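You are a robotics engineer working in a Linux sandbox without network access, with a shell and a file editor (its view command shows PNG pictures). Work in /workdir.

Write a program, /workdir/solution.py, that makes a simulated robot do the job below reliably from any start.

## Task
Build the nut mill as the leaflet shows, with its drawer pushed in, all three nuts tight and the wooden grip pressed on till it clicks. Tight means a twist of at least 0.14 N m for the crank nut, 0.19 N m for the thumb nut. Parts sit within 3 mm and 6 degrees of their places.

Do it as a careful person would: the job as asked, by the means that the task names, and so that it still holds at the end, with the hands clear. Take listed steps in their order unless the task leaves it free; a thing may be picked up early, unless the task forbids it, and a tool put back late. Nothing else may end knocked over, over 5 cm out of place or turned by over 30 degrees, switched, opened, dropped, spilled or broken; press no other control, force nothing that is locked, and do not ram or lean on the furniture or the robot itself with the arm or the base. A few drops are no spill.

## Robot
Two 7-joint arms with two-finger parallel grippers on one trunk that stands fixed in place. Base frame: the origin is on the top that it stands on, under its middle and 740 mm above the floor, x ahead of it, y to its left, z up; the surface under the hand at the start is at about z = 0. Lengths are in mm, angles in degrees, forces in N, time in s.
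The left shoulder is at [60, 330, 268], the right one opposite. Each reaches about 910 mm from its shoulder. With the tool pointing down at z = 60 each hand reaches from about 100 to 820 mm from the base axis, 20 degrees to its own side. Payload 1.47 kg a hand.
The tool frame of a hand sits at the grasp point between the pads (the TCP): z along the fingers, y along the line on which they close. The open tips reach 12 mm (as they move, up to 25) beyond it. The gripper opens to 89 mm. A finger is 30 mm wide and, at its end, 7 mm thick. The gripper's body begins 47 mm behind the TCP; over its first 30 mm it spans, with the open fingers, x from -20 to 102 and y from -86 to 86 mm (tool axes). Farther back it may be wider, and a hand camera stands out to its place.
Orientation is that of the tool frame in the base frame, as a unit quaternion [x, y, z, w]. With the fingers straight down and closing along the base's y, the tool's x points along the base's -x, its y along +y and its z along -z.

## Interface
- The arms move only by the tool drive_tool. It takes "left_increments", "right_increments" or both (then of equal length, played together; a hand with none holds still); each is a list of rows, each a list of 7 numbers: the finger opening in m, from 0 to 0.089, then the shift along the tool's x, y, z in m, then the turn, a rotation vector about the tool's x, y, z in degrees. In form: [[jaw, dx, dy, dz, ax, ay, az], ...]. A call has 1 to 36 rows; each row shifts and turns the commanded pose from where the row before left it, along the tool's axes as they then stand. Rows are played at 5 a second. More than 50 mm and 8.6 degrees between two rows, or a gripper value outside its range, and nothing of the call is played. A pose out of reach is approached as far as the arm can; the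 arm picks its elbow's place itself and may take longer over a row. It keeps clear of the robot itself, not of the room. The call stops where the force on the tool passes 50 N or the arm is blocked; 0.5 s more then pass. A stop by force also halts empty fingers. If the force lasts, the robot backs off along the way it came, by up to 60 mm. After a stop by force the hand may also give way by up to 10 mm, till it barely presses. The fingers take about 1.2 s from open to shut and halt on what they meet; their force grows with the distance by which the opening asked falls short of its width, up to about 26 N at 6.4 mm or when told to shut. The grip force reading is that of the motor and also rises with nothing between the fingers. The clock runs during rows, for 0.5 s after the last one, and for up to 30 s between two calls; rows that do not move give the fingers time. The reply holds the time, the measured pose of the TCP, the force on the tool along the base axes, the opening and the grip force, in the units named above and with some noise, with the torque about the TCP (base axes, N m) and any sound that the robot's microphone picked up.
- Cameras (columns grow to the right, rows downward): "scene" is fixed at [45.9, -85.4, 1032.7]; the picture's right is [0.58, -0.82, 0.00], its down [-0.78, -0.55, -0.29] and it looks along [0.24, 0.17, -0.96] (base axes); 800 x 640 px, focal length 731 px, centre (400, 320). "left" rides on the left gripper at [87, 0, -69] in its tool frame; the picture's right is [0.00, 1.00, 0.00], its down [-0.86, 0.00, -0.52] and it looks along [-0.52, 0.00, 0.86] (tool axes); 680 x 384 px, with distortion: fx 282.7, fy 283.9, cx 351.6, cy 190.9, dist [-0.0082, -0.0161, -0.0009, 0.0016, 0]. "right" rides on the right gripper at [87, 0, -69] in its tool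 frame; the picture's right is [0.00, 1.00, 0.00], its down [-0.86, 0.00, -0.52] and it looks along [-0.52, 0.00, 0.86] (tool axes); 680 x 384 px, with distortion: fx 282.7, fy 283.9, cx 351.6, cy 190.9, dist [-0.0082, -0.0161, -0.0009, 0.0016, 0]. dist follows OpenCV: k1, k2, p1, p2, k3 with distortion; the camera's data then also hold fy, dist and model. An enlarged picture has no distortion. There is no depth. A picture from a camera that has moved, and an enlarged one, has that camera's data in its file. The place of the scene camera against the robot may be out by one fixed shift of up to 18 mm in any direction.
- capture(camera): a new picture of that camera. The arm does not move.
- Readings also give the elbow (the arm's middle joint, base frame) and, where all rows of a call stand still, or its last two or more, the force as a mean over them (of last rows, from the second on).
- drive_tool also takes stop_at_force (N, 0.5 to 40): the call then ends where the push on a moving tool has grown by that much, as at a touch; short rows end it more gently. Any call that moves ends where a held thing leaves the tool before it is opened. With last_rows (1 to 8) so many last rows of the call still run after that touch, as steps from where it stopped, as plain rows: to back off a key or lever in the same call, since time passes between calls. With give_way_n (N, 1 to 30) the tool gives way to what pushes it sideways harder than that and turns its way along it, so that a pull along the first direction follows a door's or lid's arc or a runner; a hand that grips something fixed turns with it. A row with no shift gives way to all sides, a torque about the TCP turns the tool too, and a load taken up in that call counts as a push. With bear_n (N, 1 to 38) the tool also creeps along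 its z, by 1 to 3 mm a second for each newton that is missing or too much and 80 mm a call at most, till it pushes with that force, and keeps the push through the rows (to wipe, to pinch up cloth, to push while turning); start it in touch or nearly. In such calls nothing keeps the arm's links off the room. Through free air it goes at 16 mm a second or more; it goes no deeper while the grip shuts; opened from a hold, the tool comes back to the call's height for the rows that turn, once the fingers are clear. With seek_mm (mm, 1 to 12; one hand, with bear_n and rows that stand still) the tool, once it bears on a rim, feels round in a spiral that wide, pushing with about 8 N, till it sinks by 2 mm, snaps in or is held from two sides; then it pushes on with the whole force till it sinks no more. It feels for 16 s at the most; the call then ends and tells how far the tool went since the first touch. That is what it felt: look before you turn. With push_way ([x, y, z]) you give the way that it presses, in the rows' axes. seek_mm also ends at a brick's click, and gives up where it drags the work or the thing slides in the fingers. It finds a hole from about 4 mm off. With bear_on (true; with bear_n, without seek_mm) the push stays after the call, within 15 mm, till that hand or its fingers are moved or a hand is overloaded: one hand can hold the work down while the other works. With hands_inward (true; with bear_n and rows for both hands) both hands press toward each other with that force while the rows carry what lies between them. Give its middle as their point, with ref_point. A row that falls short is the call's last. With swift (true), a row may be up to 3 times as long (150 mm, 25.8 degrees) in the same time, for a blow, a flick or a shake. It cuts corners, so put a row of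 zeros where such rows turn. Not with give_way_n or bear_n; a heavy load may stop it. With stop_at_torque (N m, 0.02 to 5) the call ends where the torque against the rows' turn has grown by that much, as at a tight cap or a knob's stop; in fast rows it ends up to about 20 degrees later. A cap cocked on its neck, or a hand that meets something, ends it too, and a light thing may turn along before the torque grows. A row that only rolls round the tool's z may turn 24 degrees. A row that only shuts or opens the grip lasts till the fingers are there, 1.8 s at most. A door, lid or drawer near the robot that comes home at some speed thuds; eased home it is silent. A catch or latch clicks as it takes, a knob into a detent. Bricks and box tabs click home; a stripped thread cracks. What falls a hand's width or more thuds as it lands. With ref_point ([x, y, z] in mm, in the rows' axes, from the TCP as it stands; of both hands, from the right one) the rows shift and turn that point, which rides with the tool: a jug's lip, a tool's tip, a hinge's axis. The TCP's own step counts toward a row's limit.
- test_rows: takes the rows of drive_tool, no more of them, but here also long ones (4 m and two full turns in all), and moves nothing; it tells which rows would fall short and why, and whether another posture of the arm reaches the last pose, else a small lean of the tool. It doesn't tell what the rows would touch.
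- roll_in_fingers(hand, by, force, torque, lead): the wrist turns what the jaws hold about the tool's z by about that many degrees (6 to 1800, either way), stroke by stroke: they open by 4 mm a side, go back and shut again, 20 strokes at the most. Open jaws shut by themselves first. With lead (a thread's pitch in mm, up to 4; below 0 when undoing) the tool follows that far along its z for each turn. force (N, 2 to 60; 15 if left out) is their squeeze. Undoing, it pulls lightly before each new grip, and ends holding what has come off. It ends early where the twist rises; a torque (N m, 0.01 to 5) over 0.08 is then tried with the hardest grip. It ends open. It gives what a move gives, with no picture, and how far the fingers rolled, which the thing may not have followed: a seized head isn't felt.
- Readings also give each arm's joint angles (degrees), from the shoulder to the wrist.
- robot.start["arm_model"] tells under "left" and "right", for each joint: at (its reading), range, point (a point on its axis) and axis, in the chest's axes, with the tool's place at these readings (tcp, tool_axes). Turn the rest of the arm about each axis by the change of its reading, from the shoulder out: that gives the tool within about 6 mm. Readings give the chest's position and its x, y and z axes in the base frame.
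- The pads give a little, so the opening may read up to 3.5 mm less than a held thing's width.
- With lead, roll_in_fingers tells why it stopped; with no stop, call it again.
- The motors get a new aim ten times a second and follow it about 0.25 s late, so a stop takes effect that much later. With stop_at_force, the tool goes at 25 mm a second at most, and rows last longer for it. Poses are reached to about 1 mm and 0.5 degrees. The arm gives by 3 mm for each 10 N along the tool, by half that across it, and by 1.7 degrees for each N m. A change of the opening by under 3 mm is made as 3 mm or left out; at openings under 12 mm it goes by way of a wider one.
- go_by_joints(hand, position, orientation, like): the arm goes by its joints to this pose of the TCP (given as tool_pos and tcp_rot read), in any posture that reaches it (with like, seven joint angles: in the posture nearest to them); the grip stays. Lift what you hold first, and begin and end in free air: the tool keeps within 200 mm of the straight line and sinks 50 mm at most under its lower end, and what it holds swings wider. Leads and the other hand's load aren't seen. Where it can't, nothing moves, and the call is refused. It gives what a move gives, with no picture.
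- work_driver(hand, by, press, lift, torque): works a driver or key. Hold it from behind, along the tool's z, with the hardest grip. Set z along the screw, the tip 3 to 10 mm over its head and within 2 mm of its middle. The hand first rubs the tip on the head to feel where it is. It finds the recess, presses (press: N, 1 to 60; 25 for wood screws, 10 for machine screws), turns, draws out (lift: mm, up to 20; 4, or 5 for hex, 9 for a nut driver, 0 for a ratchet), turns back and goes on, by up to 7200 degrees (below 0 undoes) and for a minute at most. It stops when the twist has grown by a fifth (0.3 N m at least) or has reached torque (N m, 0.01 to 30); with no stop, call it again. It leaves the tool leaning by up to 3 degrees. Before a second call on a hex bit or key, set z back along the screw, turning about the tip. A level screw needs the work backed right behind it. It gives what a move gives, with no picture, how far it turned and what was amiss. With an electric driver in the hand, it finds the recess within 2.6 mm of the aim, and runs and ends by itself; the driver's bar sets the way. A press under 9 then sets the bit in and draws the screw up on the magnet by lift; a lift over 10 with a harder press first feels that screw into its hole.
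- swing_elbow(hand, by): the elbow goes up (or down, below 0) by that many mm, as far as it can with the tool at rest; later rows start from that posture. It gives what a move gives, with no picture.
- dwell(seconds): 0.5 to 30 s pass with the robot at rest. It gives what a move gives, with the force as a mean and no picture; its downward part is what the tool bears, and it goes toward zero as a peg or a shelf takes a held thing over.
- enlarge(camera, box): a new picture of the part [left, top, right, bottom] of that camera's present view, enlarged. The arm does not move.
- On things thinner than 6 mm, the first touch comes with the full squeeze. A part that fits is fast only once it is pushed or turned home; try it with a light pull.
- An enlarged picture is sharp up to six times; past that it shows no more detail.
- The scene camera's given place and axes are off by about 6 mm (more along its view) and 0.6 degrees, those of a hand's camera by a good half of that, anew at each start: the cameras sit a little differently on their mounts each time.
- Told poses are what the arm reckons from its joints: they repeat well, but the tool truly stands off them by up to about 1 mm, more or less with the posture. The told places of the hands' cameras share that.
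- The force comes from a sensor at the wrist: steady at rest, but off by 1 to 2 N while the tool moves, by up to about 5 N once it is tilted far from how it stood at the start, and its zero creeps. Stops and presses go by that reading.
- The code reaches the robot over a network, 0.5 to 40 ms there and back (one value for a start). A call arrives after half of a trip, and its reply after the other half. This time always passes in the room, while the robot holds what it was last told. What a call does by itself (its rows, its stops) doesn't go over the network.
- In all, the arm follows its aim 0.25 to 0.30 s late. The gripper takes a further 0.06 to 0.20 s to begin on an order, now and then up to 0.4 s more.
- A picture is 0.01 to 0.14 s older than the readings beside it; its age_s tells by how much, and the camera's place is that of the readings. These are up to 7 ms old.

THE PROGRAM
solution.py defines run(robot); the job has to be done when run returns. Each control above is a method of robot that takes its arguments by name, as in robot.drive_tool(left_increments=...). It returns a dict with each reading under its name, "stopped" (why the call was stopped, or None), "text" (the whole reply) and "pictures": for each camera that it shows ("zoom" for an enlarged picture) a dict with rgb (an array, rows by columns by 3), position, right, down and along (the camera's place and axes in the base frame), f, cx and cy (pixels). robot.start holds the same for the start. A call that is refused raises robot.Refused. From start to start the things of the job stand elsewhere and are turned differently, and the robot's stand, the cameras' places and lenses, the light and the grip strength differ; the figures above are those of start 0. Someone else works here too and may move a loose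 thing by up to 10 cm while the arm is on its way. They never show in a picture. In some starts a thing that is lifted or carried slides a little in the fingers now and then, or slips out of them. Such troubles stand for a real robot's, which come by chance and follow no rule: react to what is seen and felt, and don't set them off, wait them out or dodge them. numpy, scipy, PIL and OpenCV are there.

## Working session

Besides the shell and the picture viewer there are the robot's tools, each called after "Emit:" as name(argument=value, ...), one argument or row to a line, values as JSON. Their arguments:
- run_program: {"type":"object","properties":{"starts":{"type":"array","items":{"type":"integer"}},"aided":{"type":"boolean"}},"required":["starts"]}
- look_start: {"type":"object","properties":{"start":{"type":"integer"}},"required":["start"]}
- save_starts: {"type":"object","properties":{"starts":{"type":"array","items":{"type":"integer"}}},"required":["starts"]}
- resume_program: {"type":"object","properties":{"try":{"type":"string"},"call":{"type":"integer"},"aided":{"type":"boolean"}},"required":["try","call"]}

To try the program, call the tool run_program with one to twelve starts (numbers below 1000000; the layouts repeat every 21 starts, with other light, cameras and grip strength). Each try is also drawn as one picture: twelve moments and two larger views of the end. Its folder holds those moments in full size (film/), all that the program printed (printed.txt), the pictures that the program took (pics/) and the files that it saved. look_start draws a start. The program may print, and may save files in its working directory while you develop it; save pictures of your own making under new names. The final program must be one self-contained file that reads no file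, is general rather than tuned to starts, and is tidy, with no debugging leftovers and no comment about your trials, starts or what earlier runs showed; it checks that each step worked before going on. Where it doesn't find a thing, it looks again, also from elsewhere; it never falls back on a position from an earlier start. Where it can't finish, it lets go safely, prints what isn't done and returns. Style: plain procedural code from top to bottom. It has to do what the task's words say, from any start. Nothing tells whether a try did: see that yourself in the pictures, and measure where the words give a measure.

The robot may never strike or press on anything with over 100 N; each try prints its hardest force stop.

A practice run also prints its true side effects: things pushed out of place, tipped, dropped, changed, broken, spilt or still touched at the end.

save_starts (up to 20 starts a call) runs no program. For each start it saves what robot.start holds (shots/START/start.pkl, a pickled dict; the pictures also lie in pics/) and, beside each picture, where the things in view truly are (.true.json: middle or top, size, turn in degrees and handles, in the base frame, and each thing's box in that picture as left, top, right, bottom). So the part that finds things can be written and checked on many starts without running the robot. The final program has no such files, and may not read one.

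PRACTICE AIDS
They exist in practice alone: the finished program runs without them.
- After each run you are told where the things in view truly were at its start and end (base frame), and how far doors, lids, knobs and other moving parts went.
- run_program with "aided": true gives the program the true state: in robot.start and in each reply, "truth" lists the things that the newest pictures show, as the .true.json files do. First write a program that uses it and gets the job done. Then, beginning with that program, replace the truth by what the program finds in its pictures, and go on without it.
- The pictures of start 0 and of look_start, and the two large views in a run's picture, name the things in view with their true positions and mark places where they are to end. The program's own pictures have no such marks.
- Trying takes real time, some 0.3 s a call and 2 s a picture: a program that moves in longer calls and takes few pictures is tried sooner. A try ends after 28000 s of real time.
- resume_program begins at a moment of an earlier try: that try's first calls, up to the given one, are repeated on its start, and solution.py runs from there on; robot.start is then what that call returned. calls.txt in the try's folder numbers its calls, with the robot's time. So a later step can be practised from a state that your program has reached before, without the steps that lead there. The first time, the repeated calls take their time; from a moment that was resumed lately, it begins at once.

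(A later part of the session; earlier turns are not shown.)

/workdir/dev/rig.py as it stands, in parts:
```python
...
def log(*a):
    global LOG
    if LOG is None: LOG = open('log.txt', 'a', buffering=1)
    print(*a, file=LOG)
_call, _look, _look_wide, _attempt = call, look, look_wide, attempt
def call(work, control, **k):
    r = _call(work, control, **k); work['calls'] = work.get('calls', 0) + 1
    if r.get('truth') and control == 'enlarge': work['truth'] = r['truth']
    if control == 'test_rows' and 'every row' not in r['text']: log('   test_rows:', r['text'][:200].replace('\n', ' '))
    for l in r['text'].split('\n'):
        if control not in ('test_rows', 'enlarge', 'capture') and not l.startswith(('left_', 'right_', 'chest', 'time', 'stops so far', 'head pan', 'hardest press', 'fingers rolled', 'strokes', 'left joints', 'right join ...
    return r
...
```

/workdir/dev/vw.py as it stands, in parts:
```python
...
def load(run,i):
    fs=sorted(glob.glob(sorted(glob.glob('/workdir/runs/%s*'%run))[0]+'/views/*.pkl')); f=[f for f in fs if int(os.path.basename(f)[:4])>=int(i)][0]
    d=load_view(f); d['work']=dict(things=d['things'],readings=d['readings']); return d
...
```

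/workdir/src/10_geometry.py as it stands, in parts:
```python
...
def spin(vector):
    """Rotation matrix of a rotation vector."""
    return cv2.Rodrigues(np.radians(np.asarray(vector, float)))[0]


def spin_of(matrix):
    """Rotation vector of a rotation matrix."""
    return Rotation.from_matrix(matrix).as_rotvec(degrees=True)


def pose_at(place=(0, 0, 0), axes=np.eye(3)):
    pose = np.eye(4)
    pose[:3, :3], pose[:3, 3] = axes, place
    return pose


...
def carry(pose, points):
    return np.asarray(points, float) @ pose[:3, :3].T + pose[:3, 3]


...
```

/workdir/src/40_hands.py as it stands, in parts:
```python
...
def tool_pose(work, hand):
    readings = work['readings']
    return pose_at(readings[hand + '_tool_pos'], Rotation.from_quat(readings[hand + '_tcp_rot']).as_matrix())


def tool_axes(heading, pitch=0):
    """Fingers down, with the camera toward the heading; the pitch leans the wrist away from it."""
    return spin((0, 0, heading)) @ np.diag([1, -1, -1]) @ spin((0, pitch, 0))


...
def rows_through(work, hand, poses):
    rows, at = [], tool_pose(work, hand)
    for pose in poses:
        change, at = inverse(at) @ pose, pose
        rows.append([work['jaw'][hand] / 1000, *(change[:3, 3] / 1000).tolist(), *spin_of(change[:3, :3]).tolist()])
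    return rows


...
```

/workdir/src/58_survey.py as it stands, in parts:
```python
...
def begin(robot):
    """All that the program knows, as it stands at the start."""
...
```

```bash
cd /workdir; cat src/80_steps*; cat dev/rig.py dev/ed.py dev/lg.sh
```

```text
# ---------------------------------------------------------------------------------------------
# The steps of the leaflet
# ---------------------------------------------------------------------------------------------

# For each part: where its foot ends in the mill's axes, the height of what it has to pass over,
# and what it is aimed at.
SEATS = {
    'drawer': ((0, -19.5, 10), 85, 'body'),
    'ring': ((0, 0, 63.9), 70, 'body'),
    'shaft': ((0, 0, 57), 88, 'body'),
    'hopper': ((0, 0, 70), 181, 'ring'),
    'spacer 1': ((-POST_X, 0, 64), 146, 'post'),
    'spacer 2': ((POST_X, 0, 64), 146, 'post'),
    'bar': ((0, 0, 124), 181, 'body'),
    'thumb nut 1': ((-POST_X, 0, 134), 146, 'post'),
    'thumb nut 2': ((POST_X, 0, 134), 146, 'post'),
    'bush': ((0, 0, 134), 181, 'tip'),
    'collar': ((0, 0, 144), 181, 'tip'),
    'crank': ((0, 0, 159.5), 181, 'tip'),
    'crank nut': ((0, 0, 170), 181, 'tip'),
    'grip': ((CRANK_THROW, 0, 169), 192, 'crank'),
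}
# How far above its seat the hand lets a part go: spacers slide the last of the way, beside the
# hopper's rim, and nuts are screwed down.
LET_GO_ABOVE = {'spacer': 13, 'thumb nut': 10, 'crank nut': 7, 'grip': 1}
# The thread's pitch and the twist that a nut is tightened with.
THREADS = {'thumb nut': (1.25, 0.3), 'crank nut': (1.0, 0.23)}
CRANK_YAW = -45
REGRIPS = 5
# Shifts and turns that are tried in turn where a part does not go down.
NUDGES = ((0, 0, 0), (0.9, 0, 12), (-0.9, 0, -12), (0, 0.9, 24), (0, -0.9, -24), (0, 0, 36), (0, 0, -36), (0, 0, 45))


def note_built(work, name, pose):
    work['things'][name] = {'on': 'body', 'seat': inverse(pose_of(work, 'body')) @ pose, 'doubt': 0}


def expect(work, hand, name, reach=5, swing=0):
    if not measure(work, hand, name, reach, swing):
        raise RuntimeError(f'the {name} is not where it was')


def slide_in(work, hand):
    """Carries the held drawer into the slot, as far as the fingers can go; tells whether it got there."""
    before, inside = (pose_of(work, 'body') @ pose @ hold_on(work, 'drawer') for pose in DRAWER_WAY)
    if push_to(work, hand, before, 4) > 2:
        raise RuntimeError('something lies before the slot')
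    for aside in (0, 1.2, -1.2, 2.4, -2.4):
        shift = pose_of(work, 'body')[:3, 0] * aside
        settle(work, hand, shifted(before, shift))
        if has_slid(work, hand, 'drawer'):
            return False
        short = push_to(work, hand, shifted(inside, shift), 6)
        show(work, hand, 'drawer short %.1f' % short)
        if short < 8:
            return True
        go_straight(work, hand, shifted(before, shift), 8)
    raise RuntimeError('the drawer does not enter the slot')


def insert_drawer(work):
    hand = work['builder']
    site_mill(work)
    mill, cloud = pose_of(work, 'body'), obstacles(work, ['drawer'])

    def suits(hold):
        return drawer_hold_suits(work, mill, hold, cloud)

    for _ in range(REGRIPS):
        fetch(work, 'drawer', suits)
        way = [mill @ pose @ hold_on(work, 'drawer') for pose in DRAWER_WAY]
        if not carry_over(work, hand, 'drawer', [shifted(way[0], 75 * UP), *way]):
            raise RuntimeError('there is no way to carry the drawer')
        if not has_slid(work, hand, 'drawer') and slide_in(work, hand):
            check_held(work, hand, 'drawer')
            pose = pose_of(work, 'drawer')
            let_go(work, hand, 'drawer', pose)
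            return note_built(work, 'drawer', shifted(pose, (10 - pose[2, 3]) * UP))
        set_down(work, hand, 'drawer', suits)
    raise RuntimeError('the drawer keeps sliding in the fingers')


def push_drawer(work):
    hand = work['builder']
    for force in (5, 8):
        mill, cloud = pose_of(work, 'body'), obstacles(work)
        work['jaw'][hand] = 0
        starts = ranked(pushing_poses(-142), lambda pose: awkwardness(work, hand, mill @ pose, 0, cloud, 50))
        start = next((pose for pose in starts if travel(work, hand, shifted(mill @ pose, 45 * UP), [mill @ pose])), None)
        if start is None or push_to(work, hand, mill @ start, 4) > 3:
            raise RuntimeError('the fingers do not get before the drawer')
        push_to(work, hand, mill @ shifted(start, (0, 56, 0)), force)
        show(work, hand, 'pushed ' + P(inverse(mill) @ tool_pose(work, hand)))
        go_straight(work, hand, mill @ shifted(start, (0, 30, 0)), 8)
        work['things']['drawer']['seat'] = pose_at(SEATS['drawer'][0])
        rise(work, hand, 100)
        set_jaw(work, hand, 60)
        expect(work, hand, 'body', 5, 2.5)
        expect(work, hand, 'drawer', 8)
        log('   drawer at', P(work['things']['drawer']['seat']))
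        if abs(work['things']['drawer']['seat'][1, 3] - SEATS['drawer'][0][1]) < 2:
            work['kept free'] = np.zeros((0, 4))
            return
    raise RuntimeError('the drawer does not go all the way in')


def seats_for(work, name):
    """The poses in which the part may sit, as far as is known now."""
    place, _, guide = SEATS[name]
    base = pose_of(work, {'ring': 'ring', 'tip': 'shaft', 'crank': 'crank'}.get(guide, 'body'))
    base = flat_pose(*base[:2, 3], 0, yaw_of(base))
    yaws = {'bar': (0, 180), 'crank': (0, 90, 180, 270)}.get(name, ANY_WAY)
    seats = [base @ flat_pose(*place, yaw) for yaw in yaws]
    cloud = obstacles(work, PARTS)
    return [seat for seat in seats if name != 'crank' or forkable(work, seat, cloud)]


def guide_of(work, name):
    """The shape and the pose of what the part is aimed at, and the things that may hide it."""
    place, _, guide = SEATS[name]
    owner = {'tip': 'shaft', 'post': 'body'}.get(guide, guide)
    if guide == 'body':
        return form_of(work, 'body'), pose_of(work, 'body'), neighbours(work, 'body')
    others = [(shape_of(other), pose_of(work, other)) for other in (*riders(work, 'body'), name) if other != owner]
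    return SHAPES[guide], pose_of(work, owner) @ flat_pose(place[0] * (guide == 'post'), 0), others


def peek_poses(work, hand, name, over):
    """Poses near the given one from which the hand's camera sees the guide past the held part, the best first."""
    form, pose, others = guide_of(work, name)
    fingers, in_hand = shape(finger_blocks(opening_of(work, hand))), work['things'][name]['in hand']
    others, cloud = [thing for thing in others if thing[0] is not shape_of(name)], obstacles(work)

    def cost(tool):
        view = dict(camera_of(work, hand, tool), screens=[(fingers, tool), (shape_of(name), tool @ in_hand)])
        shown = len(visible_edges(form, pose, view, others)[0]) + 1
        free = clearance(work, hand, tool, opening_of(work, hand), cloud, load_of(work, hand)) > 5
        return np.linalg.norm(tool[:3, 3] - over[:3, 3]) / 130 - np.log(shown) if free else np.inf

    ahead = np.cross(UP, over[:3, 1])
    return ranked([shifted(over, up * UP + aside * over[:3, 1] - back * ahead)
                   for up in (12, 45, 100) for aside in (0, 30, -30) for back in (0, 60, 120)], cost)


def aim(work, hand, name):
    """Measures where the part has to go; gives how far that is from where it was expected."""
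    guide = SEATS[name][2]
    owner = {'tip': 'shaft', 'post': 'body'}.get(guide, guide)
    form, rough, others = guide_of(work, name)
    if guide in ('body', 'crank'):
        expect(work, hand, guide, 4, 2.5 if guide == 'body' else 10)
    else:
        views = [look(work, hand, corners(form, rough, 9))]
        swing = 20 if name == 'crank' else 0
        pose, match = find_near(form, rough, views, 4, swing, others, LEVEL_PLAY * (1, 1, 1, 1, 1, swing / 10))
        log('   aim', guide, P(pose), 'moved', (pose - rough)[:3, 3], '%.1f' % wrap(yaw_of(pose) - yaw_of(rough)), '%.2f' % match)
        if match < 0.2:
            raise RuntimeError(f'the {owner} is not where it was')
        note_pose(work, owner, pose @ inverse(rough) @ pose_of(work, owner))


def carry_over(work, hand, name, way):
    """Brings the held part to the first pose of its way, and measures its guide; tells whether it could."""
    if not any(travel(work, hand, pose, way) for pose in peek_poses(work, hand, name, way[0])[:2]):
        return False
    log('   peek', way[0][:3, :3].T @ (tool_pose(work, hand) - way[0])[:3, 3])
    aim(work, hand, name)
    return travel(work, hand, way[0])


def lower_onto(work, hand, name, seat, height):
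    """Lowers the held part, feeling for its seat; gives the seat, or None if the part has slid."""
    low = LET_GO_ABOVE.get(kind_of(name), 0)
    over = shifted(seat @ hold_on(work, name), height * UP)
    for x, y, yaw in NUDGES:
        nudged = seat @ flat_pose(x, y, 0, yaw * (name == 'crank'))
        goal = shifted(nudged @ hold_on(work, name), low * UP)
        settle(work, hand, shifted(goal, (height - low) * UP))
        if has_slid(work, hand, name):
            rise(work, hand, over[2, 3] - tool_pose(work, hand)[2, 3])
            return None
        short = push_to(work, hand, shifted(goal, -2 * UP * (kind_of(name) != 'spacer')), 4 if 'nut' in name else 7) - 2
        show(work, hand, 'down %s short %.1f' % (name, short))
        check_held(work, hand, name)
        if short < 2:
            return seat @ turned((0, 0, yaw * (name == 'crank')))
        height = low + short + 3
        rise(work, hand, 3)
    raise RuntimeError(f'the {name} does not go down onto its seat')


def put_on(work, name):
    """Fetches a part and lowers it onto its seat, still holding it; gives the seat."""
    hand, ((_, _, z), top, _) = work['builder'], SEATS[name]
    low, height = LET_GO_ABOVE.get(kind_of(name), 0) * UP, top + 4 - z
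    cloud, seats = obstacles(work, [name]), seats_for(work, name)

    def cost(seat, hold):
        return awkwardness(work, hand, shifted(seat @ hold, low), gape_for(name), cloud, height)

    def suits(hold):
        return any(np.isfinite(cost(seat, hold)) for seat in seats)

    for _ in range(REGRIPS):
        fetch(work, name, suits)
        hold = hold_on(work, name)
        for seat in ranked(seats, partial(cost, hold=hold))[:6]:
            if carry_over(work, hand, name, [shifted(seat @ hold, height * UP), shifted(seat @ hold, low)]):
                measured = min(seats_for(work, name), key=lambda other: abs(wrap(yaw_of(other) - yaw_of(seat))))
                reached = lower_onto(work, hand, name, measured, height)
                if reached is not None:
                    return reached
                break
        set_down(work, hand, name, suits)
    raise RuntimeError(f'the {name} does not get to its seat')


def seen_seated(work, hand, name, seat):
    """The part's pose on or above its seat, if the hand's camera shows it there."""
    form, others = shape_of(name), things_near(work, seat[:3, 3], name)
    views = [look(work, hand, corners(form, seat, 12))]
    pose = sweep(form, [seat], views, np.outer(np.arange(-3, 14, 0.5), UP), 0.7, others)[0]
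    play = np.array([0.3, 0.3, 1, 4, 4, 4] if name == 'crank' else [0.3, 0.3, 1, 0, 0, 0])
    pose, match = fit(form, pose, views, play, others=others)
    log('   seated', name, (pose - seat)[:3, 3], 'tilt %.1f' % tilt_of(pose), '%.2f' % match, '%.2f' % colour_match(kind_of(name), pose, views))
    return pose if match * colour_match(kind_of(name), pose, views) > 0.15 else None


def find_on_mill(work, name, seats):
    """Looks for the part on those seats, from where the builder is and then from other sides."""
    hand = work['builder']
    out = bearing(pose_of(work, 'body')[:3, 3] - work['shoulder'][hand])
    for roll in (None, 0, 100, -100):
        for seat in seats:
            if roll is None or go_to_see(work, hand, corners(shape_of(name), seat), out + roll, (0, 0, 60)):
                pose = seen_seated(work, hand, name, seat)
                if pose is not None:
                    return pose
    work['things'].pop(name, None)
    raise RuntimeError(f'the {name} is not to be seen')


def fit_part(work, name):
    hand, seats = work['builder'], seats_for(work, name)[:4 if name == 'crank' else 1]
    if name in work['things']:
        seats = [put_on(work, name)]
        let_go(work, hand, name, seats[0])
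    pose = find_on_mill(work, name, seats)
    if pose[2, 3] > seats[0][2, 3] + 2.5:
        note_pose(work, name, pose)
        raise RuntimeError(f'the {name} stands too high')
    note_built(work, name, pose if name == 'crank' else seats[0])


def hold_crank(work):
    """Sets the helper's fingers on both sides of the crank's pin, so that the shaft cannot turn."""
    helper, cloud = other_hand(work['builder']), obstacles(work)
    work['jaw'][helper] = 26
    for pose in fork_poses(work, pose_of(work, 'crank')):
        if clearance(work, helper, pose, 26, cloud) > 0 and travel(work, helper, pose @ pose_at((0, 0, -45)), [pose]):
            short = push_to(work, helper, pose, 4)
            show(work, helper, 'fork short %.1f' % short)
            if short < 6:
                return
            go_straight(work, helper, pose @ pose_at((0, 0, -45)))
    raise RuntimeError('the crank cannot be held')


def release_crank(work):
    helper = other_hand(work['builder'])
    go_straight(work, helper, tool_pose(work, helper) @ pose_at((0, 0, -50)))
    park(work, helper)


def screw_down(work, name):
    """Turns the nut under the builder's fingers till it is tight."""
    hand, (pitch, torque) = work['builder'], THREADS[kind_of(name)]
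    for _ in range(6):
        reply = call(work, 'roll_in_fingers', hand=hand, by=720, lead=pitch, torque=torque)
        work['jaw'][hand] = min(WIDEST, opening_of(work, hand))
        show(work, hand, 'rolled')
        pose = seen_seated(work, hand, name, pose_of(work, name))
        if pose is None:
            del work['things'][name]
            raise RuntimeError(f'the {name} has come off')
        if 'rose to the torque' in reply['text']:
            if pose[2, 3] < SEATS[name][0][2] + 2:
                return
            raise RuntimeError(f'the {name} is stuck on its way down')
    raise RuntimeError(f'the {name} does not get tight')


def fit_nut(work, name):
    hand = work['builder']
    if not built(work, name):
        seat = put_on(work, name)
        note_built(work, name, seat)
    else:
        seat, cloud = pose_of(work, name), obstacles(work, [name])
        work['jaw'][hand] = gape_for(name)
        poses = ranked([seat @ hold for hold in upright_holds(name, 0)], lambda pose: awkwardness(work, hand, pose, gape_for(name), cloud, 45))
        if not any(travel(work, hand, shifted(pose, 45 * UP), [pose]) for pose in poses[:3]):
            raise RuntimeError(f'there is no way to the {name}')
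        push_to(work, hand, shifted(tool_pose(work, hand), -41 * UP), 4)
    if name == 'crank nut':
        hold_crank(work)
    try:
        screw_down(work, name)
    finally:
        set_jaw(work, hand, gape_for(name))
        rise(work, hand, 45)
        if name == 'crank nut':
            release_crank(work)
    if name == 'crank nut':
        expect(work, hand, 'crank', 2, 20)


def over_grip(work, hand, opening, z):
    """Brings the finger tips above the grip; gives the pose that has them at height z."""
    work['jaw'][hand] = opening
    cloud, spot = obstacles(work, ['grip']), (*pose_of(work, 'grip')[:2, 3], z)
    poses = [holding_pose(spot, opening, heading, 0) for heading in ANY_WAY]
    for pose in ranked(poses, lambda pose: awkwardness(work, hand, pose, opening, cloud, 40))[:4]:
        if travel(work, hand, shifted(pose, (228 - z) * UP), [pose]):
            return pose
    raise RuntimeError('there is no way to the grip')


def press_grip(work):
    """Presses on the grip's head till it clicks."""
    hand = work['builder']
    for force in (22, 35):
        work['heard'] = ''
        pose = over_grip(work, hand, 0, 194)
        short = push_to(work, hand, pose, force)
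        show(work, hand, 'pressed %.1f' % short)
        rise(work, hand, 30)
        if 'snap' in work['heard']:
            return
    raise RuntimeError('the grip does not click')


def turn_crank(work):
    """Turns the crank by its grip to where the leaflet shows it."""
    hand, mill, crank = work['builder'], pose_of(work, 'body'), pose_of(work, 'crank')
    turn = wrap(yaw_of(mill) + CRANK_YAW - yaw_of(crank))
    spots = [carry(flat_pose(*crank[:2, 3], 0, yaw_of(crank) + angle), (CRANK_THROW, 0, 188))
             for angle in np.linspace(0, turn, int(abs(turn) / 5) + 2)]
    cloud = obstacles(work, ['grip', 'crank'])
    arcs = [[holding_pose(spot, 26, heading, 0) for spot in spots] for heading in ANY_WAY]
    work['jaw'][hand] = gape_for('grip')
    for arc in ranked(arcs, lambda arc: max(awkwardness(work, hand, pose, gape_for('grip'), cloud) for pose in arc[::3] + arc[-1:]))[:4]:
        if travel(work, hand, shifted(arc[0], 45 * UP), arc):
            if push_to(work, hand, arc[0], 4) > 3:
                raise RuntimeError('something is in the way of the fingers at the grip')
            set_jaw(work, hand, 0)
            stopped = drive(work, hand, arc[1:] + arc[-1:], stop_at_force=12)
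            show(work, hand, 'turned %.0f %s' % (turn, stopped))
            set_jaw(work, hand, gape_for('grip'))
            rise(work, hand, 45)
            for name in ('shaft', 'crank', 'grip'):
                note_pose(work, name, crank @ turned((0, 0, turn)) @ inverse(crank) @ pose_of(work, name))
            return
    raise RuntimeError('there is no way to turn the crank')


STEPS = [('setting the drawer in', insert_drawer), ('pushing the drawer home', push_drawer)]
STEPS += [(f'fitting the {name}', partial(fit_nut if 'nut' in name else fit_part, name=name)) for name in PARTS[1:]]
STEPS += [('pressing the grip on', press_grip), ('turning the crank to its place', turn_crank)]


def make_safe(work):
    """Lifts the hands clear, and leaves what they hold on the table."""
    for hand in HANDS:
        height = 245 - tool_pose(work, hand)[2, 3] + 100 * bool(held_by(work, hand))
        if height > 0:
            push_to(work, hand, shifted(tool_pose(work, hand), height * UP), 15)
    for hand in HANDS:
        name = held_by(work, hand)
        if name:
            has_slid(work, hand, name)
            set_down(work, hand, name)


def attempt(work, step, *arguments):
    """Does a step and tells whether it worked."""
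    try:
        step(work, *arguments)
        return True
    except (RuntimeError, work['robot'].Refused) as mishap:
        print(f'At {work["readings"]["time"]:.0f} s: {mishap}.')
        log('MISHAP', mishap)
        checkpoint(work, 'mishap%d' % work['calls'])
        return False


def run(robot):
    work, done, tries = begin(robot), 0, 0
    while done < len(STEPS) and tries < 5:
        tries += 1
        if attempt(work, survey):
            while done < len(STEPS) and attempt(work, STEPS[done][1]):
                done, tries = done + 1, 1
                checkpoint(work, 'step%d' % done)
        attempt(work, make_safe)
    for hand in HANDS:
        attempt(work, park, hand)
    print('Not done: ' + ', '.join(what for what, _ in STEPS[done:]) if done < len(STEPS) else 'The nut mill is built.')
"""Dev rig: loads src/*.py into one namespace, logs calls, keeps views, checkpoints."""
import os
for _v in ('OMP_NUM_THREADS','OPENBLAS_NUM_THREADS'): os.environ[_v]='1'
import resource, glob, pickle, time, sys, traceback
for _f in sorted(glob.glob('/workdir/src/[0-9]*.py')): exec(compile(open(_f).read(), _f, 'exec'))
cv2.setNumThreads(1)
np.set_printoptions(precision=1, suppress=True, linewidth=200)
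LOG = None
def log(*a):
    global LOG
    if LOG is None: LOG = open('log.txt', 'a', buffering=1)
    print(*a, file=LOG)
_call, _look, _look_wide, _attempt = call, look, look_wide, attempt
def call(work, control, **k):
    r = _call(work, control, **k); work['calls'] = work.get('calls', 0) + 1
    if r.get('truth') and control == 'enlarge': work['truth'] = r['truth']
    if control == 'test_rows' and 'every row' not in r['text']: log('   test_rows:', r['text'][:200].replace('\n', ' '))
    for l in r['text'].split('\n'):
        if control not in ('test_rows', 'enlarge', 'capture') and not l.startswith(('left_', 'right_', 'chest', 'time', 'stops so far', 'head pan', 'hardest press', 'fingers rolled', 'strokes', 'left joints', 'right joints')) and l.strip() and 'changed by as much' not in l: log('   #%d %s:' % (work['calls'], control), l[:230])
    return r
def keep(work, v, tag=''):
    v['id'] = work['calls']; os.makedirs('views', exist_ok=True)
    jpg = cv2.imencode('.jpg', v['rgb'], [cv2.IMWRITE_JPEG_QUALITY, 96, cv2.IMWRITE_JPEG_SAMPLING_FACTOR, cv2.IMWRITE_JPEG_SAMPLING_FACTOR_444])[1]
    pickle.dump(dict(view=dict(v, rgb=jpg), things=work['things'], lens=work['lens'], readings={k: x for k, x in work['readings'].items() if k.endswith(('pos', 'rot', 'opening'))}), open('views/%04d%s.pkl' % (work['calls'], tag), 'wb'))
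    return v
def load_view(f):
    d = pickle.load(open(f, 'rb')); d['view']['rgb'] = cv2.imdecode(d['view']['rgb'], 1); return d
def look(work, hand, points): return keep(work, _look(work, hand, points))
def look_wide(work, hand): return keep(work, _look_wide(work, hand), 'w')
def truth_of(work, name):
    f, p = shape_of(name), pose_of(work, name); lo, hi = extent(f, p); m = (lo + hi) / 2
    c = [np.array(o['centre']) - m for o in work.get('truth', ()) if KINDS.get(o['name']) == kind_of(name)]
    h = work['things'][name].get('hand'); A = tool_pose(work, h)[:3, :3] if h else np.eye(3)
    return 'true %s' % (A.T @ min(c, key=np.linalg.norm)) if c else ''
def attempt(work, step, *a):
    log('STEP', getattr(step, '__name__', None) or step.keywords['name'], work.get('calls', 0), 'MB', resource.getrusage(0).ru_maxrss // 1024)
    try: return _attempt(work, step, *a)
    except BaseException:
        log(traceback.format_exc()); checkpoint(work, 'crash'); raise
def show(work, hand, tag=''):
    r = work['readings']; p = tool_pose(work, hand)
    log('#%d' % work.get('calls', 0), tag, 't%.0f' % r['time'], p[:3, 3], 'h%.0f' % bearing(p[:3, 0]), 'F', r[hand + '_wrist_force'], 'op', r[hand + '_opening'], 'cpu%.0f' % time.process_time())
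def P(p): return '%s y%.1f t%.1f' % (p[:3, 3], bearing(p[:3, 0]), angle_between(p[:3, 2], (0, 0, 1)))
def checkpoint(work, tag):
    os.makedirs('state', exist_ok=True)
    d = {k: v for k, v in work.items() if k != 'robot'}; d['readings'] = {k: v for k, v in work['readings'].items() if k != 'pictures'}
    pics = {h: dict(p, rgb=p['rgb'].shape) for h, p in work['robot'].start['pictures'].items()}
    pickle.dump((d, pics), open('state/%s.pkl' % tag, 'wb'))
    log('CHECKPOINT', tag, 'call', work.get('calls', 0))
class _R:
    class Refused(Exception): pass
def restore(robot, run, tag):
    work, pics = pickle.load(open('/workdir/runs/%s/state/%s.pkl' % (run, tag), 'rb'))
    pics = {h: dict(p, rgb=np.zeros(p['rgb'], 'u1')) for h, p in pics.items()}
    if robot is None:
        robot = _R(); robot.start = work['readings']; robot.test_rows = lambda **k: {'text': 'every row is in reach'}
    robot.start['pictures'] = pics
    return dict(work, robot=robot, readings=robot.start)
def draw(v, items, s=1.5, gain=1.5, others=()):
    im = cv2.resize(np.clip(v['rgb'][:, :, ::-1] * float(gain), 0, 255).astype('u1'), None, fx=s, fy=s, interpolation=cv2.INTER_CUBIC)
    for i, (form, pose) in enumerate(items):
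        for p in visible_edges(form, pose, v, [*others, *items[:i], *items[i + 1:]])[1]:
            cv2.circle(im, tuple(np.round(((p + .5) * s - .5) * 16).astype(int)), 16, [(0, 0, 255), (0, 255, 0), (255, 0, 255)][i % 3], -1, cv2.LINE_AA, 4)
    return im
KINDS = {'mill body': 'body', 'meal drawer': 'drawer', 'burr ring': 'ring', 'cone shaft': 'shaft', 'brass hopper': 'hopper', 'bridge bar': 'bar', 'nylon bush': 'bush', 'knurled collar': 'collar', 'crank arm': 'crank', 'long spacer': 'spacer', 'wooden grip': 'grip', 'crank nut': 'crank nut', 'thumb nut': 'thumb nut', 'parts board': 'board'}
import re,glob
def sub(old,new,count=1):
    hits=[f for f in glob.glob('/workdir/src/*.py') if old in open(f).read()]
    assert len(hits)==1,(hits,old[:60])
    s=open(hits[0]).read(); assert count==0 or s.count(old)==count,(s.count(old),old[:60]); open(hits[0],'w').write(s.replace(old,new))
def fn(name,new):
    """replace a top-level function (or delete with '')"""
    hits=[f for f in glob.glob('/workdir/src/*.py') if re.search(r'^def %s\('%name,open(f).read(),re.M)]
    assert len(hits)==1,(hits,name)
    s=open(hits[0]).read(); m=re.search(r'^def %s\(.*?(?=^\S|\Z)'%name,s,re.M|re.S)
    m=re.compile(r'^def %s\([^\n]*\n(?:(?:[ \t][^\n]*)?\n)*'%name,re.M).search(s)
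    new=new.strip('\n'); tail=s[m.end():]
    open(hits[0],'w').write(s[:m.start()]+(new+('\n\n\n' if tail else '\n') if new else '')+tail)
#!/bin/bash
# lg.sh run [from-pattern] [lines] [width]: compact log
d=$(ls -d /workdir/runs/$1 | tail -1)
grep -v "so far\|head pan\|swing_elbow: .* hand out of reach\|still there\|fingers rolled\|strokes:" $d/log.txt | sed -n "/${2:-.}/,\$p" | awk '/test_rows/{n++; if(n>2) next} !/test_rows/{if(n>2) print "   (" n " test_rows)"; n=0} {print}' | sed -e 's/left hand would fall short: row[0-9, ]*//' -e 's/the commanded pose is now the measured one//' -e 's/ cpu[0-9]*//' -e 's/\[ */[/g' -e 's/  */ /g' -e 's/-0\.0*\([] ]\)/0\1/g' -e 's/\b0\.\([] ]\)/0\1/g' | head -${3:-100} | cut -c1-${4:-170}
```

```bash
cd /workdir; python - <<'E'
import pickle,numpy as np
s=pickle.load(open('shots/0/start.pkl','rb'))
print(s.keys())
for h in ('left','right'):
    print(h, s['arm_model'][h])
print(s['text'][:3000])
E
grep -h test_rows runs/031_start*/log.txt | sed -e 's/row[0-9, ]*//g' -e 's/[-0-9.]\+/N/g' | cut -c1-200 | sort | uniq -c | sort -rn | head -20
```

```text
dict_keys(['stopped', 'text', 'time', 'left_tool_pos', 'left_tcp_rot', 'left_wrist_force', 'left_wrist_torque', 'left_opening', 'left_grip_force', 'left_joint angles', 'left_elbow', 'right_tool_pos', 'right_tcp_rot', 'right_wrist_force', 'right_wrist_torque', 'right_opening', 'right_grip_force', 'right_joint angles', 'right_elbow', 'chest position', 'chest axes', 'pictures', 'arm_model'])
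left {'at': [41.81, -20.29, -18.97, 127.41, -6.9, 72.01, -153.92], 'range': [[-175.0, 175.0], [-116.0, 118.0], [-175.0, 175.0], [-3.0, 181.0], [-175.0, 175.0], [-95.0, 178.0], [-175.0, 175.0]], 'point': [[60.0, 330.0, 0.0], [60.0, 330.0, 0.0], [-15.7, 397.7, 274.9], [30.3, 379.4, 292.1], [348.4, 234.2, 259.3], [348.4, 234.2, 259.3], [416.7, 200.9, 162.3]], 'axis': [[0.0, 0.0, -1.0], [0.6666, 0.7454, 0.0], [0.2585, -0.2312, -0.9379], [0.4031, 0.9082, -0.1128], [-0.8544, 0.4176, 0.3093], [0.4395, 0.8982, 0.0015], [-0.0003, -0.0015, 1.0]], 'slides': [False, False, False, False, False, False, False], 'tcp': [416.7, 201.2, 12.5], 'tool_axes': [[-1.0, -0.0002, -0.0003], [-0.0002, 1.0, 0.0015], [0.0003, 0.0015, -1.0]]}
right {'at': [41.45, -7.66, -12.4, 116.61, -1.75, 70.91, -150.32], 'range': [[-175.0, 175.0], [-116.0, 118.0], [-175.0, 175.0], [-3.0, 181.0], [-175.0, 175.0], [-95.0, 178.0], [-175.0, 175.0]], 'point': [[60.0, -330.0, 0.0], [60.0, -330.0, 0.0], [30.7, -355.9, 290.4], [76.3, -330.7, 297.3], [380.5, -159.7, 258.3], [380.5, -159.7, 258.3], [446.5, -122.1, 161.2]], 'axis': [[0.0, 0.0, 1.0], [-0.6619, 0.7496, 0.0], [-0.0999, -0.0883, 0.9911], [-0.4869, 0.873, 0.0286], [0.8206, 0.4684, -0.3275], [-0.4958, 0.8684, -0.0002], [-0.0004, -0.0005, -1.0]], 'slides': [False, False, False, False, False, False, False], 'tcp': [446.4, -122.1, 11.4], 'tool_axes': [[-1.0, -0.0007, 0.0004], [-0.0007, 1.0, -0.0005], [-0.0004, -0.0005, -1.0]]}
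time: 0.0
left_tool_pos: [416.6, 201.3, 280.4]
left_tcp_rot: [0.0, 1.0, 0.001, 0.0]
left_wrist_force: [0.0, 0.0, 0.0]
left_wrist_torque: [0.0, 0.0, 0.0]
left_opening: 88.8
left_grip_force: 0.1
left_joint angles: [41.8, -20.3, -19.0, 127.4, -6.9, 72.0, -153.9]
left_elbow: [30.0, 379.0, 559.9]
right_tool_pos: [446.6, -122.0, 279.3]
right_tcp_rot: [-0.001, 1.0, 0.0, 0.0]
right_wrist_force: [0.0, 0.0, 0.0]
right_wrist_torque: [0.0, 0.0, 0.0]
right_opening: 88.8
right_grip_force: 0.1
right_joint angles: [41.4, -7.7, -12.4, 116.6, -1.8, 70.9, -150.3]
right_elbow: [76.0, -331.0, 564.8]
chest position: [-0.1, -0.0, 267.8]
chest axes: [[1.0, 0.0004, 0.0], [-0.0004, 1.0, 0.0], [0.0, 0.0, 1.0]]
    797    test_s: right hand would fall short: (: the arm would meet the robot's body; short by N mm and N degrees; no clear posture reaches the last pose from here)
    250    test_s: right hand would fall short: (: the arm would meet the other arm; short by N mm and N degrees; another posture of the arm reaches the last pose)
    214    test_s: left hand would fall short: (: the arm would meet the robot's body; short by N mm and N degrees; no clear posture reaches the last pose from here)
    155    test_s: right hand would fall short: (: the arm would meet the other arm; short by N mm and N degrees; no clear posture reaches the last pose from here)
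    100    test_s: right hand would fall short: (: the arm would meet the robot's body; short by N mm and N degrees; another posture of the arm reaches the last pose)
     32    test_s: left hand would fall short: (: the arm would meet the robot's body; short by N mm and N degrees; no clear posture reaches the last pose from here; it does with the tool turne
     32    test_s: left hand would fall short: (: joint N at its end (N is at the shoulder); short by N mm and N degrees; no clear posture reaches the last pose from here; it does with the tool 
     32    test_s: left hand would fall short: (: joint N at its end (N is at the shoulder); short by N mm and N degrees; no clear posture reaches the last pose from here; it does with the tool
     31    test_s: left hand would fall short: (: the arm would meet the robot's body; short by N mm and N degrees; no clear posture reaches the last pose from here; it does with the tool turned
     26    test_s: right hand would fall short: (: the arm would meet the robot's body; short by N mm and N degrees; no clear posture reaches the last pose from here; it does with the tool turned b
     24    test_s: left hand would fall short: (: the arm would meet the robot's body; short by N mm and N degrees; no clear posture reaches the last pose from here; it does with the tool turned by
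     23    test_s: left hand would fall short: (: joint N at its end (N is at the shoulder); short by N mm and N degrees; no clear posture reaches the last pose from here)
     19    test_s: right hand would fall short: (: the arm would meet the other arm; short by N mm and N degrees; no clear posture reaches the last pose from here; it does with the tool turned 
      9    test_s: left hand would fall short: (: joint N at its end (N is at the shoulder); short by N mm and N degrees; no clear posture reaches the last pose from here; it does with the tool tur
      5    test_s: right hand would fall short: (: the arm would meet the other arm; short by N mm and N degrees; no clear posture reaches the last pose from here; it does with the tool tur
      3    test_s: right hand would fall short: (: the arm would meet the robot's body; short by N mm and N degrees; no clear posture reaches the last pose from here; it does with the tool turned by
      1    test_s: right hand would fall short: (: the arm would meet the other arm; short by N mm and N degrees; no clear posture reaches the last pose from here; it does with the tool 
      1    test_s: right hand would fall short: (: the arm would meet the other arm; short by N mm and N degrees; no clear posture
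      1    test_s: right hand would fall short: (: the arm would meet the other arm; short by N 
```

```bash
cd /workdir; python - <<'E'
import json,glob,numpy as np
for n in range(20):
    f=glob.glob('shots/%d/pics/*scene*.true.json'%n) or glob.glob('shots/%d/*scene*.true.json'%n)
    d=json.load(open(f[0]))
    L=d if isinstance(d,list) else d.get('things') or d
    out=[]
    for o in L:
        c=o.get('centre') or o.get('middle')
        if c is None: continue
        nm=o['name']
        dl=np.hypot(c[0]-60,c[1]-330); dr=np.hypot(c[0]-60,c[1]+330)
        if nm=='mill body': out.insert(0,'MILL(%d,%d,y%d)'%(c[0],c[1],o.get('turn',o.get('yaw',0))))
        elif nm in('meal drawer','burr ring','cone shaft','brass hopper','bridge bar','nylon bush','knurled collar','crank arm','long spacer','wooden grip','crank nut','thumb nut') and (dl<215 or dl>620): out.append('%s(%d,%d d%d)'%(nm,c[0],c[1],dl))
    print(n,' '.join(out))
print(L[0])
E
```

```text
0 MILL(384,38,y4) cone shaft(509,-151 d657) bridge bar(464,-149 d626) nylon bush(268,-291 d654) wooden grip(170,-308 d647)
1 MILL(400,69,y-90) crank arm(569,-222 d750) crank nut(415,-257 d685)
2 MILL(390,449,y-78) knurled collar(103,258 d83) wooden grip(259,386 d206) crank nut(192,398 d148)
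3 MILL(557,407,y-6) cone shaft(479,-146 d634)
4 MILL(454,489,y97) burr ring(211,397 d165) nylon bush(155,270 d112) knurled collar(258,289 d202)
5 MILL(444,494,y101) knurled collar(234,210 d211) long spacer(415,842 d623) wooden grip(166,424 d141) crank nut(254,271 d202)
6 MILL(402,348,y-92) knurled collar(636,89 d624) long spacer(217,394 d169) crank nut(262,299 d204) thumb nut(165,283 d115)
7 MILL(230,472,y-158) meal drawer(567,710 d633) knurled collar(193,162 d214) crank nut(80,188 d143) thumb nut(271,347 d211)
8 MILL(346,57,y-20) cone shaft(463,-168 d640) thumb nut(319,-244 d629)
9 MILL(445,173,y-84) nylon bush(177,189 d183)
10 MILL(451,245,y-82) meal drawer(136,474 d162) knurled collar(261,258 d213) thumb nut(145,174 d177) thumb nut(238,358 d180)
11 MILL(400,72,y-109) burr ring(95,227 d108) cone shaft(481,-166 d650) bridge bar(436,-171 d626) thumb nut(212,258 d168) thumb nut(564,-199 d730)
12 MILL(438,413,y-175) knurled collar(212,312 d153) long spacer(643,733 d708)
13 MILL(482,381,y-179) cone shaft(490,-143 d639) bridge bar(448,-157 d622) crank nut(199,-284 d629)
14 MILL(275,472,y-172) knurled collar(259,278 d205) wooden grip(75,431 d102) crank nut(170,161 d201) thumb nut(124,483 d165)
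15 MILL(328,439,y-75) crank arm(178,422 d149) wooden grip(90,251 d84)
16 MILL(412,319,y113) meal drawer(187,397 d143) nylon bush(129,195 d151) knurled collar(599,-17 d641) crank nut(246,229 d211) thumb nut(109,250 d93) thumb nut(189,303 d131)
17 MILL(325,81,y-38) cone shaft(498,-185 d676) bridge bar(453,-183 d646)
18 MILL(235,47,y160) meal drawer(210,455 d195) knurled collar(179,348 d120) thumb nut(148,236 d128)
19 MILL(396,230,y88) meal drawer(122,163 d178)
{'name': 'mill body', 'centre': [396.0, 230.0, 73.0], 'size': [160.0, 130.0, 146.0], 'yaw': 88.0, 'tilt': 0, 'foot_top_z': [0.0, 146.0], 'box': [352, 264, 485, 414]}
```

```bash
cd /workdir
cat > dev/kin.py <<'E'
def chain(model, chest, q):
    moved, pts, axs = pose_at(chest), [], []
    for point, axis, a in zip(model['point'], model['axis'], np.subtract(q, model['at'])):
        axis = np.array(axis) / np.linalg.norm(axis)
        pts.append(carry(moved, point)); axs.append(moved[:3, :3] @ axis)
        moved = moved @ pose_at(point, spin(axis * a)) @ pose_at(-np.array(point))
    return np.array(pts), np.array(axs), moved @ pose_at(model['tcp'], Rotation.from_matrix(np.array(model['tool_axes']).T).as_matrix())
def solve(model, chest, q, goal, tilt=0):
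    q = np.array(q, float)
    for i in range(200):
        pts, axs, tool = chain(model, chest, q)
        J = np.r_[np.radians(np.cross(axs, tool[:3, 3] - pts)).T, axs.T]
        e = np.r_[goal[:3, 3] - tool[:3, 3], spin_of(goal[:3, :3] @ tool[:3, :3].T)]
        if tilt is not None:
            row = np.cross(axs, axs[3])[:, 2] * (np.arange(7) < 3)
            J = np.r_[J, [row]]; e = np.r_[e, tilt - np.degrees(axs[3][2])]
        d = np.linalg.lstsq(J, e, rcond=1e-4)[0]
        q += d * min(1, 8 / np.abs(d).max())
        if np.abs(d).max() < 0.01: break
    return q
E
cat > dev/exp.py <<'E'
exec(open('/workdir/dev/rig.py').read())
exec(open('/workdir/dev/kin.py').read())
def run(robot):
    work = begin(robot); h = 'left'; model = robot.start['arm_model'][h]; chest = robot.start['chest position']
    def gj(goal, q, tag):
        t0, s0, q0 = time.time(), work['readings']['time'], np.array(work['readings'][h + '_joint angles'])
        try:
            r = call(work, 'go_by_joints', hand=h, position=goal[:3, 3].tolist(), orientation=Rotation.from_matrix(goal[:3, :3]).as_quat().tolist(), like=np.round(q, 2).tolist())
            log(tag, 'maxstep %.0f' % np.abs(q - q0).max(), 'real %.1f sim %.1f' % (time.time() - t0, r['time'] - s0), 'q', q, 'dq', np.array(r[h + '_joint angles']) - q, 'dp', (tool_pose(work, h) - goal)[:3, 3])
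        except robot.Refused as e:
            log(tag, 'REFUSED %.1f' % (time.time() - t0), q, e)
    def to(goal, tag, tilt=0):
        gj(goal, solve(model, chest, work['readings'][h + '_joint angles'], goal, tilt), tag)
    to(tool_pose(work, h), 'same')
    to(pose_at((416, 201, 300), tool_axes(180 - 30)), 'small')
    to(pose_at((400, 250, 300), tool_axes(90)), 'roll60')
    to(pose_at((400, 330, 300), tool_axes(0)), 'roll90')
    to(pose_at((400, 330, 300), tool_axes(0)), 'tilt 20', 20)
    to(pose_at((400, 330, 300), tool_axes(0)), 'tilt -20', -20)
    to(pose_at((400, 330, 300), tool_axes(0)), 'tilt 0', 0)
    to(pose_at((300, 30, 300), tool_axes(0)), 'swing')
    to(pose_at((330, 130, 220), tool_axes(-36)), 'near')
    log(work['readings']['text'])
    # approach the base radially with different leans
    S = np.array([60, 330, 0.]); b = -50
    for roll, pitch in [(0, 0), (0, -15), (0, -30), (0, -40), (160, 30), (160, 45), (160, 60), (160, 75), (130, 45), (130, 60), (130, 75), (90, 45), (90, 60), (90, 75)]:
        for z in (25,):
            out = spin((0, 0, b)) @ (1, 0, 0)
            poses = [pose_at(S + out * 330 + z * UP + 150 * UP, tool_axes(b + roll / 2, pitch / 2)), pose_at(S + out * 300 + z * UP + 60 * UP, tool_axes(b + roll, pitch)), pose_at(S + out * 280 + z * UP, tool_axes(b + roll, pitch)), pose_at(S + out * 60 + z * UP, tool_axes(b + roll, pitch))]
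            t0 = time.time()
            r = _call(work, 'test_rows', left_increments=rows_through(work, h, poses))
            log(roll, pitch, z, '%.1f' % (time.time() - t0), r['text'])
E
echo "exec(open('/workdir/dev/exp.py').read())" > solution.py
```

```text
(no output)
```

Emit:
run_program(
  starts=[2],
  aided=true,
)

```text
start 2: the program ran to its end; ended at 17 s after 23 calls; force stops 0; side effects: none; picture: runs/032_start2/film.png
truly, at the start (base frame, mm): mill body middle [390.0, 449.0, 73.0], turned -78.0 degrees; meal drawer middle [242.0, 536.0, 19.0], turned -179.0 degrees; burr ring middle [193.0, 783.0, 12.0], turned -106.0 degrees; cone shaft middle [486.0, 213.0, 73.0], turned -91.0 degrees; brass hopper middle [346.0, 685.0, 26.0], turned 55.0 degrees; bridge bar middle [441.0, 213.0, 23.0], turned -91.0 degrees; nylon bush middle [377.0, 576.0, 5.0], turned -120.0 degrees; knurled collar middle [103.0, 258.0, 8.0], turned 175.0 degrees; crank arm middle [305.0, 233.0, 16.0], turned 101.0 degrees; long spacer middle [459.0, 595.0, 30.0], turned 102.0 degrees; long spacer middle [396.0, 845.0, 30.0], turned 60.0 degrees; wooden grip middle [259.0, 386.0, 12.0], turned -41.0 degrees; crank nut middle [192.0, 398.0, 9.0], turned -15.0 degrees; thumb nut middle [512.0, 351.0, 9.0], turned -72.0 degrees; thumb nut middle [289.0, 138.0, 9.0], turned 50.0 degrees; kulfi mould middle [321.0, 26.0, 43.0], turned 90.0 degrees
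truly, at the end (base frame, mm): mill body middle [390.0, 449.0, 73.0], turned -78.0 degrees; meal drawer middle [242.0, 536.0, 19.0], turned -179.0 degrees; burr ring middle [193.0, 783.0, 12.0], turned -106.0 degrees; cone shaft middle [486.0, 213.0, 73.0], turned -91.0 degrees; brass hopper middle [346.0, 685.0, 26.0], turned 55.0 degrees; bridge bar middle [441.0, 213.0, 23.0], turned -91.0 degrees; nylon bush middle [377.0, 576.0, 5.0], turned -120.0 degrees; knurled collar middle [103.0, 258.0, 8.0], turned 175.0 degrees; crank arm middle [305.0, 233.0, 16.0], turned 101.0 degrees; long spacer middle [459.0, 595.0, 30.0], turned 102.0 degrees; long spacer middle [396.0, 845.0, 30.0], turned 60.0 degrees; wooden grip middle [259.0, 386.0, 12.0], turned -41.0 degrees; crank nut middle [192.0, 398.0, 9.0], turned -15.0 degrees; thumb nut middle [289.0, 138.0, 9.0], turned 50.0 degrees; kulfi mould middle [321.0, 26.0, 43.0], turned 90.0 degrees; kulfi mould middle [321.0, -52.0, 43.0], turned 90.0 degrees
```

```bash
cd /workdir; d=$(ls -d runs/*_start2 | tail -1); echo $d; cut -c1-420 $d/log.txt | grep -v "^right_\|^chest"
```

```text
runs/032_start2
same maxstep 1 real 0.5 sim 0.9 q [-88.9 -14.7  -0.  125.4   0.1  69.3  91.2] dq [ 1.1 -0.  -0.9  0.  -0.2  0.   0.1] dp [ 0.3 -0.1  0. ]
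small maxstep 108 real 1.8 sim 3.0 q [ 19.9 -19.4  -0.  124.7   0.   74.8 169.9] dq [-0.4  0.   0.4 -0.1  0.2  0.1 -0.1] dp [ 0.  -0.3  0. ]
roll60 maxstep 67 real 1.2 sim 2.0 q [ 13.2 -25.3  -0.  129.4  -0.   75.8 103.2] dq [ 0.6 -0.  -0.5  0.1 -0.1 -0.  -0.1] dp [ 0.   0.  -0.1]
roll90 maxstep 103 real 2.0 sim 2.8 q [  0.  -27.2  -0.  130.9  -0.   76.3   0. ] dq [ 0.3 -0.  -0.3 -0.   0.  -0.1  0.1] dp [ 0.  -0.5 -0.3]
tilt 20 maxstep 48 real 0.9 sim 1.7 q [-48.1 -35.8  36.6 130.   20.7  80.7 -20.4] dq [ 0.4  0.1 -0.1  0.  -0.2 -0.   0.1] dp [-0.1 -0.3 -0.2]
tilt -20 maxstep 96 real 1.5 sim 2.6 q [ 48.1 -35.8 -36.6 130.  -20.7  80.7  20.5] dq [-3.2  1.1  2.   0.1  1.7 -0.7 -1.7] dp [-0.2  0.   0.2]
tilt 0 maxstep 45 real 1.1 sim 1.7 q [  0.  -27.2  -0.  130.9  -0.   76.3   0. ] dq [-0.1 -0.1  0.1  0.1  0.   0.  -0. ] dp [-0.5  0.1 -0.2]
swing REFUSED 0.1 [ 51.3 -18.4  -0.  123.7  -0.   74.6  51.3] it found no way there; nothing moved
near maxstep 37 real 1.2 sim 1.5 q [ 36.5 -25.7  -0.  143.    0.   62.7   0.5] dq [ 0.1  0.   0.2 -0.  -0.1  0.1  0.4] dp [-0.9 -0.5 -0.7]
time: 16.2
left_tool_pos: [329.1, 129.5, 219.3]
left_tcp_rot: [0.951, -0.308, 0.0, -0.002]
left_wrist_force: [-0.3, 0.1, 0.4]
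left_wrist_torque: [-0.02, -0.02, 0.0]
left_opening: 88.9
left_grip_force: 0.0
left_joint angles: [36.6, -25.7, 0.2, 143.0, -0.1, 62.8, 0.9]
left_elbow: [-4.1, 377.0, 554.9]
0 0 25 0.4 left hand would fall short: row 4 (row 4: joint 4 at its end (1 is at the shoulder); short by 120.0 mm and 0.0 degrees; no clear posture reaches the last pose from here)
0 -15 25 0.4 left hand would fall short: row 4 (row 4: joint 4 at its end (1 is at the shoulder); short by 52.0 mm and 0.0 degrees; no clear posture reaches the last pose from here)
0 -30 25 0.4 left hand would fall short: row 2, 3, 4 (row 2: the arm would meet the other arm; short by 74.0 mm and 12.0 degrees; no clear posture reaches the last pose from here)
0 -40 25 0.6 left hand would fall short: row 1, 2, 3, 4 (row 1: the arm would meet the other arm; short by 33.0 mm and 9.0 degrees; no clear posture reaches the last pose from here)
160 30 25 0.6 left hand would fall short: row 4 (row 4: the arm would meet the robot's body; short by 58.0 mm and 0.0 degrees; no clear posture reaches the last pose from here)
160 45 25 0.5 left hand would fall short: row 4 (row 4: the arm would meet the robot's body; short by 29.0 mm and 0.0 degrees; no clear posture reaches the last pose from here)
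160 60 25 0.9 left hand would fall short: row 4 (row 4: the arm would meet the robot's body; short by 29.0 mm and 0.0 degrees; no clear posture reaches the last pose from here)
160 75 25 0.9 left hand would fall short: row 4 (row 4: the arm would meet the robot's body; short by 27.0 mm and 0.0 degrees; no clear posture reaches the last pose from here)
130 45 25 0.6 left hand would fall short: row 4 (row 4: the arm would meet the robot's body; short by 56.0 mm and 0.0 degrees; no clear posture reaches the last pose from here)
130 60 25 0.8 left hand would fall short: row 4 (row 4: the arm would meet the robot's body; short by 60.0 mm and 0.0 degrees; no clear posture reaches the last pose from here)
130 75 25 0.8 left hand would fall short: row 4 (row 4: the arm would meet the robot's body; short by 59.0 mm and 0.0 degrees; no clear posture reaches the last pose from here)
90 45 25 0.6 left hand would fall short: row 4 (row 4: the arm would meet the robot's body; short by 87.0 mm and 0.0 degrees; no clear posture reaches the last pose from here)
90 60 25 0.7 left hand would fall short: row 4 (row 4: the arm would meet the robot's body; short by 184.0 mm and 0.0 degrees; no clear posture reaches the last pose from here)
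90 75 25 0.8 left hand would fall short: row 3, 4 (row 3: the arm would meet the robot's body; short by 10.0 mm and 0.0 degrees; no clear posture reaches the last pose from here)
```

```bash
cd /workdir; ls runs/031_start10; grep -n "roll" runs/031_start10/calls.txt | cut -c1-200; dev/lg.sh '031_start10' 'STEP crank nut' 60 200; for s in 0 1 3 8 10 2; do grep -h "lens" runs/031_start$s/log.txt | cut -c1-200; done
```

```text
calls.txt
film
film.png
log.txt
pics
printed.txt
solution.py
state
views
704:704 845.5 s roll_in_fingers
706:706 897.2 s roll_in_fingers
708:708 949.5 s roll_in_fingers
710:710 962.8 s roll_in_fingers
762:762 1066.5 s roll_in_fingers
764:764 1118.4 s roll_in_fingers
766:766 1171.4 s roll_in_fingers
768:768 1184.8 s roll_in_fingers
892:892 1379.6 s roll_in_fingers
894:894 1430.4 s roll_in_fingers
896:896 1481.1 s roll_in_fingers
STEP crank nut 856 MB 273
 measure crank nut [274.5 75.7 0 ] y-60.0 t0.0 moved [0.4 0.3 0 ] 0.0 score ['0.58']
#871 gripped crank nut t1302 [274.7 75.6 28.6] h-45 F [0.8, 0.6, 1.3] op 21.8
 held crank nut [0 0.2 0 ] 0.52
 peek [-0.7 29.6 -11.8]
 aim tip [447.9 245.3 57. ] y-72.2 t0.0 moved [-1.8 -0.4 0 ] 0.0 0.39
 slid? crank nut [0 0 0] [0 0 0] 0.81 [-3.4 -0.1 2.8] [-0.1 -3.1 0 ] 0.64 true [-0.3 -0.2 -0.2]
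#885 down crank nut short -1.0 t1314 [448.9 244.7 204.7] h-27 F [-0.2, 0.8, 3.7] op 21.8
#891 fork short 0.3 t1330 [371. 210.1 195.4] h65 F [0.6, -0.3, 0.3] op 25.9
#892 rolled t1380 [448.9 245.1 201.8] h-28 F [0.6, 0.6, 1.6] op 33.3
 seated crank nut [0 0.1 4. ] tilt 0.0 0.51 1.00
#894 rolled t1430 [450.6 244.8 200. ] h-28 F [0.7, 0.6, 1.4] op 33.6
 seated crank nut [0 0.1 1.2] tilt 0.0 0.47 1.00
#896 rolled t1481 [451.5 243.8 198.3] h-28 F [0.0, 0.3, 1.3] op 32.6
 seated crank nut [0 0 -1.5] tilt 0.0 0.12 1.00
MISHAP the crank nut has come off
CHECKPOINT mishap905 call 905
STEP make_safe 905 MB 273
STEP survey 906 MB 273
STEP crank nut 1007 MB 273
MISHAP the crank nut is not to be seen
CHECKPOINT mishap1007 call 1007
STEP make_safe 1007 MB 273
STEP survey 1007 MB 273
STEP crank nut 1103 MB 273
MISHAP the crank nut is not to be seen
CHECKPOINT mishap1103 call 1103
STEP make_safe 1103 MB 273
STEP survey 1103 MB 273
STEP crank nut 1201 MB 273
MISHAP the crank nut is not to be seen
CHECKPOINT mishap1201 call 1201
STEP make_safe 1201 MB 273
STEP survey 1201 MB 273
STEP crank nut 1299 MB 273
MISHAP the crank nut is not to be seen
CHECKPOINT mishap1299 call 1299
STEP make_safe 1299 MB 273
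STEP park 1299 MB 273
STEP park 1299 MB 273
   lens [  -0.1  -42.  -109. ] [  -2.1  -38.5 -101.4] body [384.1  38.3   0. ] y3.8 t0.0 table [  -55 -1000   745   520]
   lens [   3.8  -39.2 -106.5] [   1.2  -39.3 -102.8] body [399.5  69.2  -0. ] y-89.8 t0.0 table [  -50 -1000   750   520]
   lens [  -3.   -36.8 -106.8] [   3.1  -35.7 -110.2] body [557.5 407.3  -0. ] y-5.6 t0.0 table [  -50 -1000   745   520]
   lens [   0.7  -35.7 -111.7] [   2.   -40.6 -105.1] body [346.9  58.2  -0. ] y-20.0 t0.0 table [  -50 -1000   745   520]
   lens [  -1.6  -39.4 -100.9] [  -3.5  -39.3 -104.3] body [450.8 245.5   0. ] y-82.5 t0.0 table [ -55 -920  745  715]
   lens [   1.3  -36.8 -111.9] [   0.4  -37.9 -104.5] body [390.  448.8  -0. ] y-77.8 t0.0 table [ -55 -720  750  910]
```

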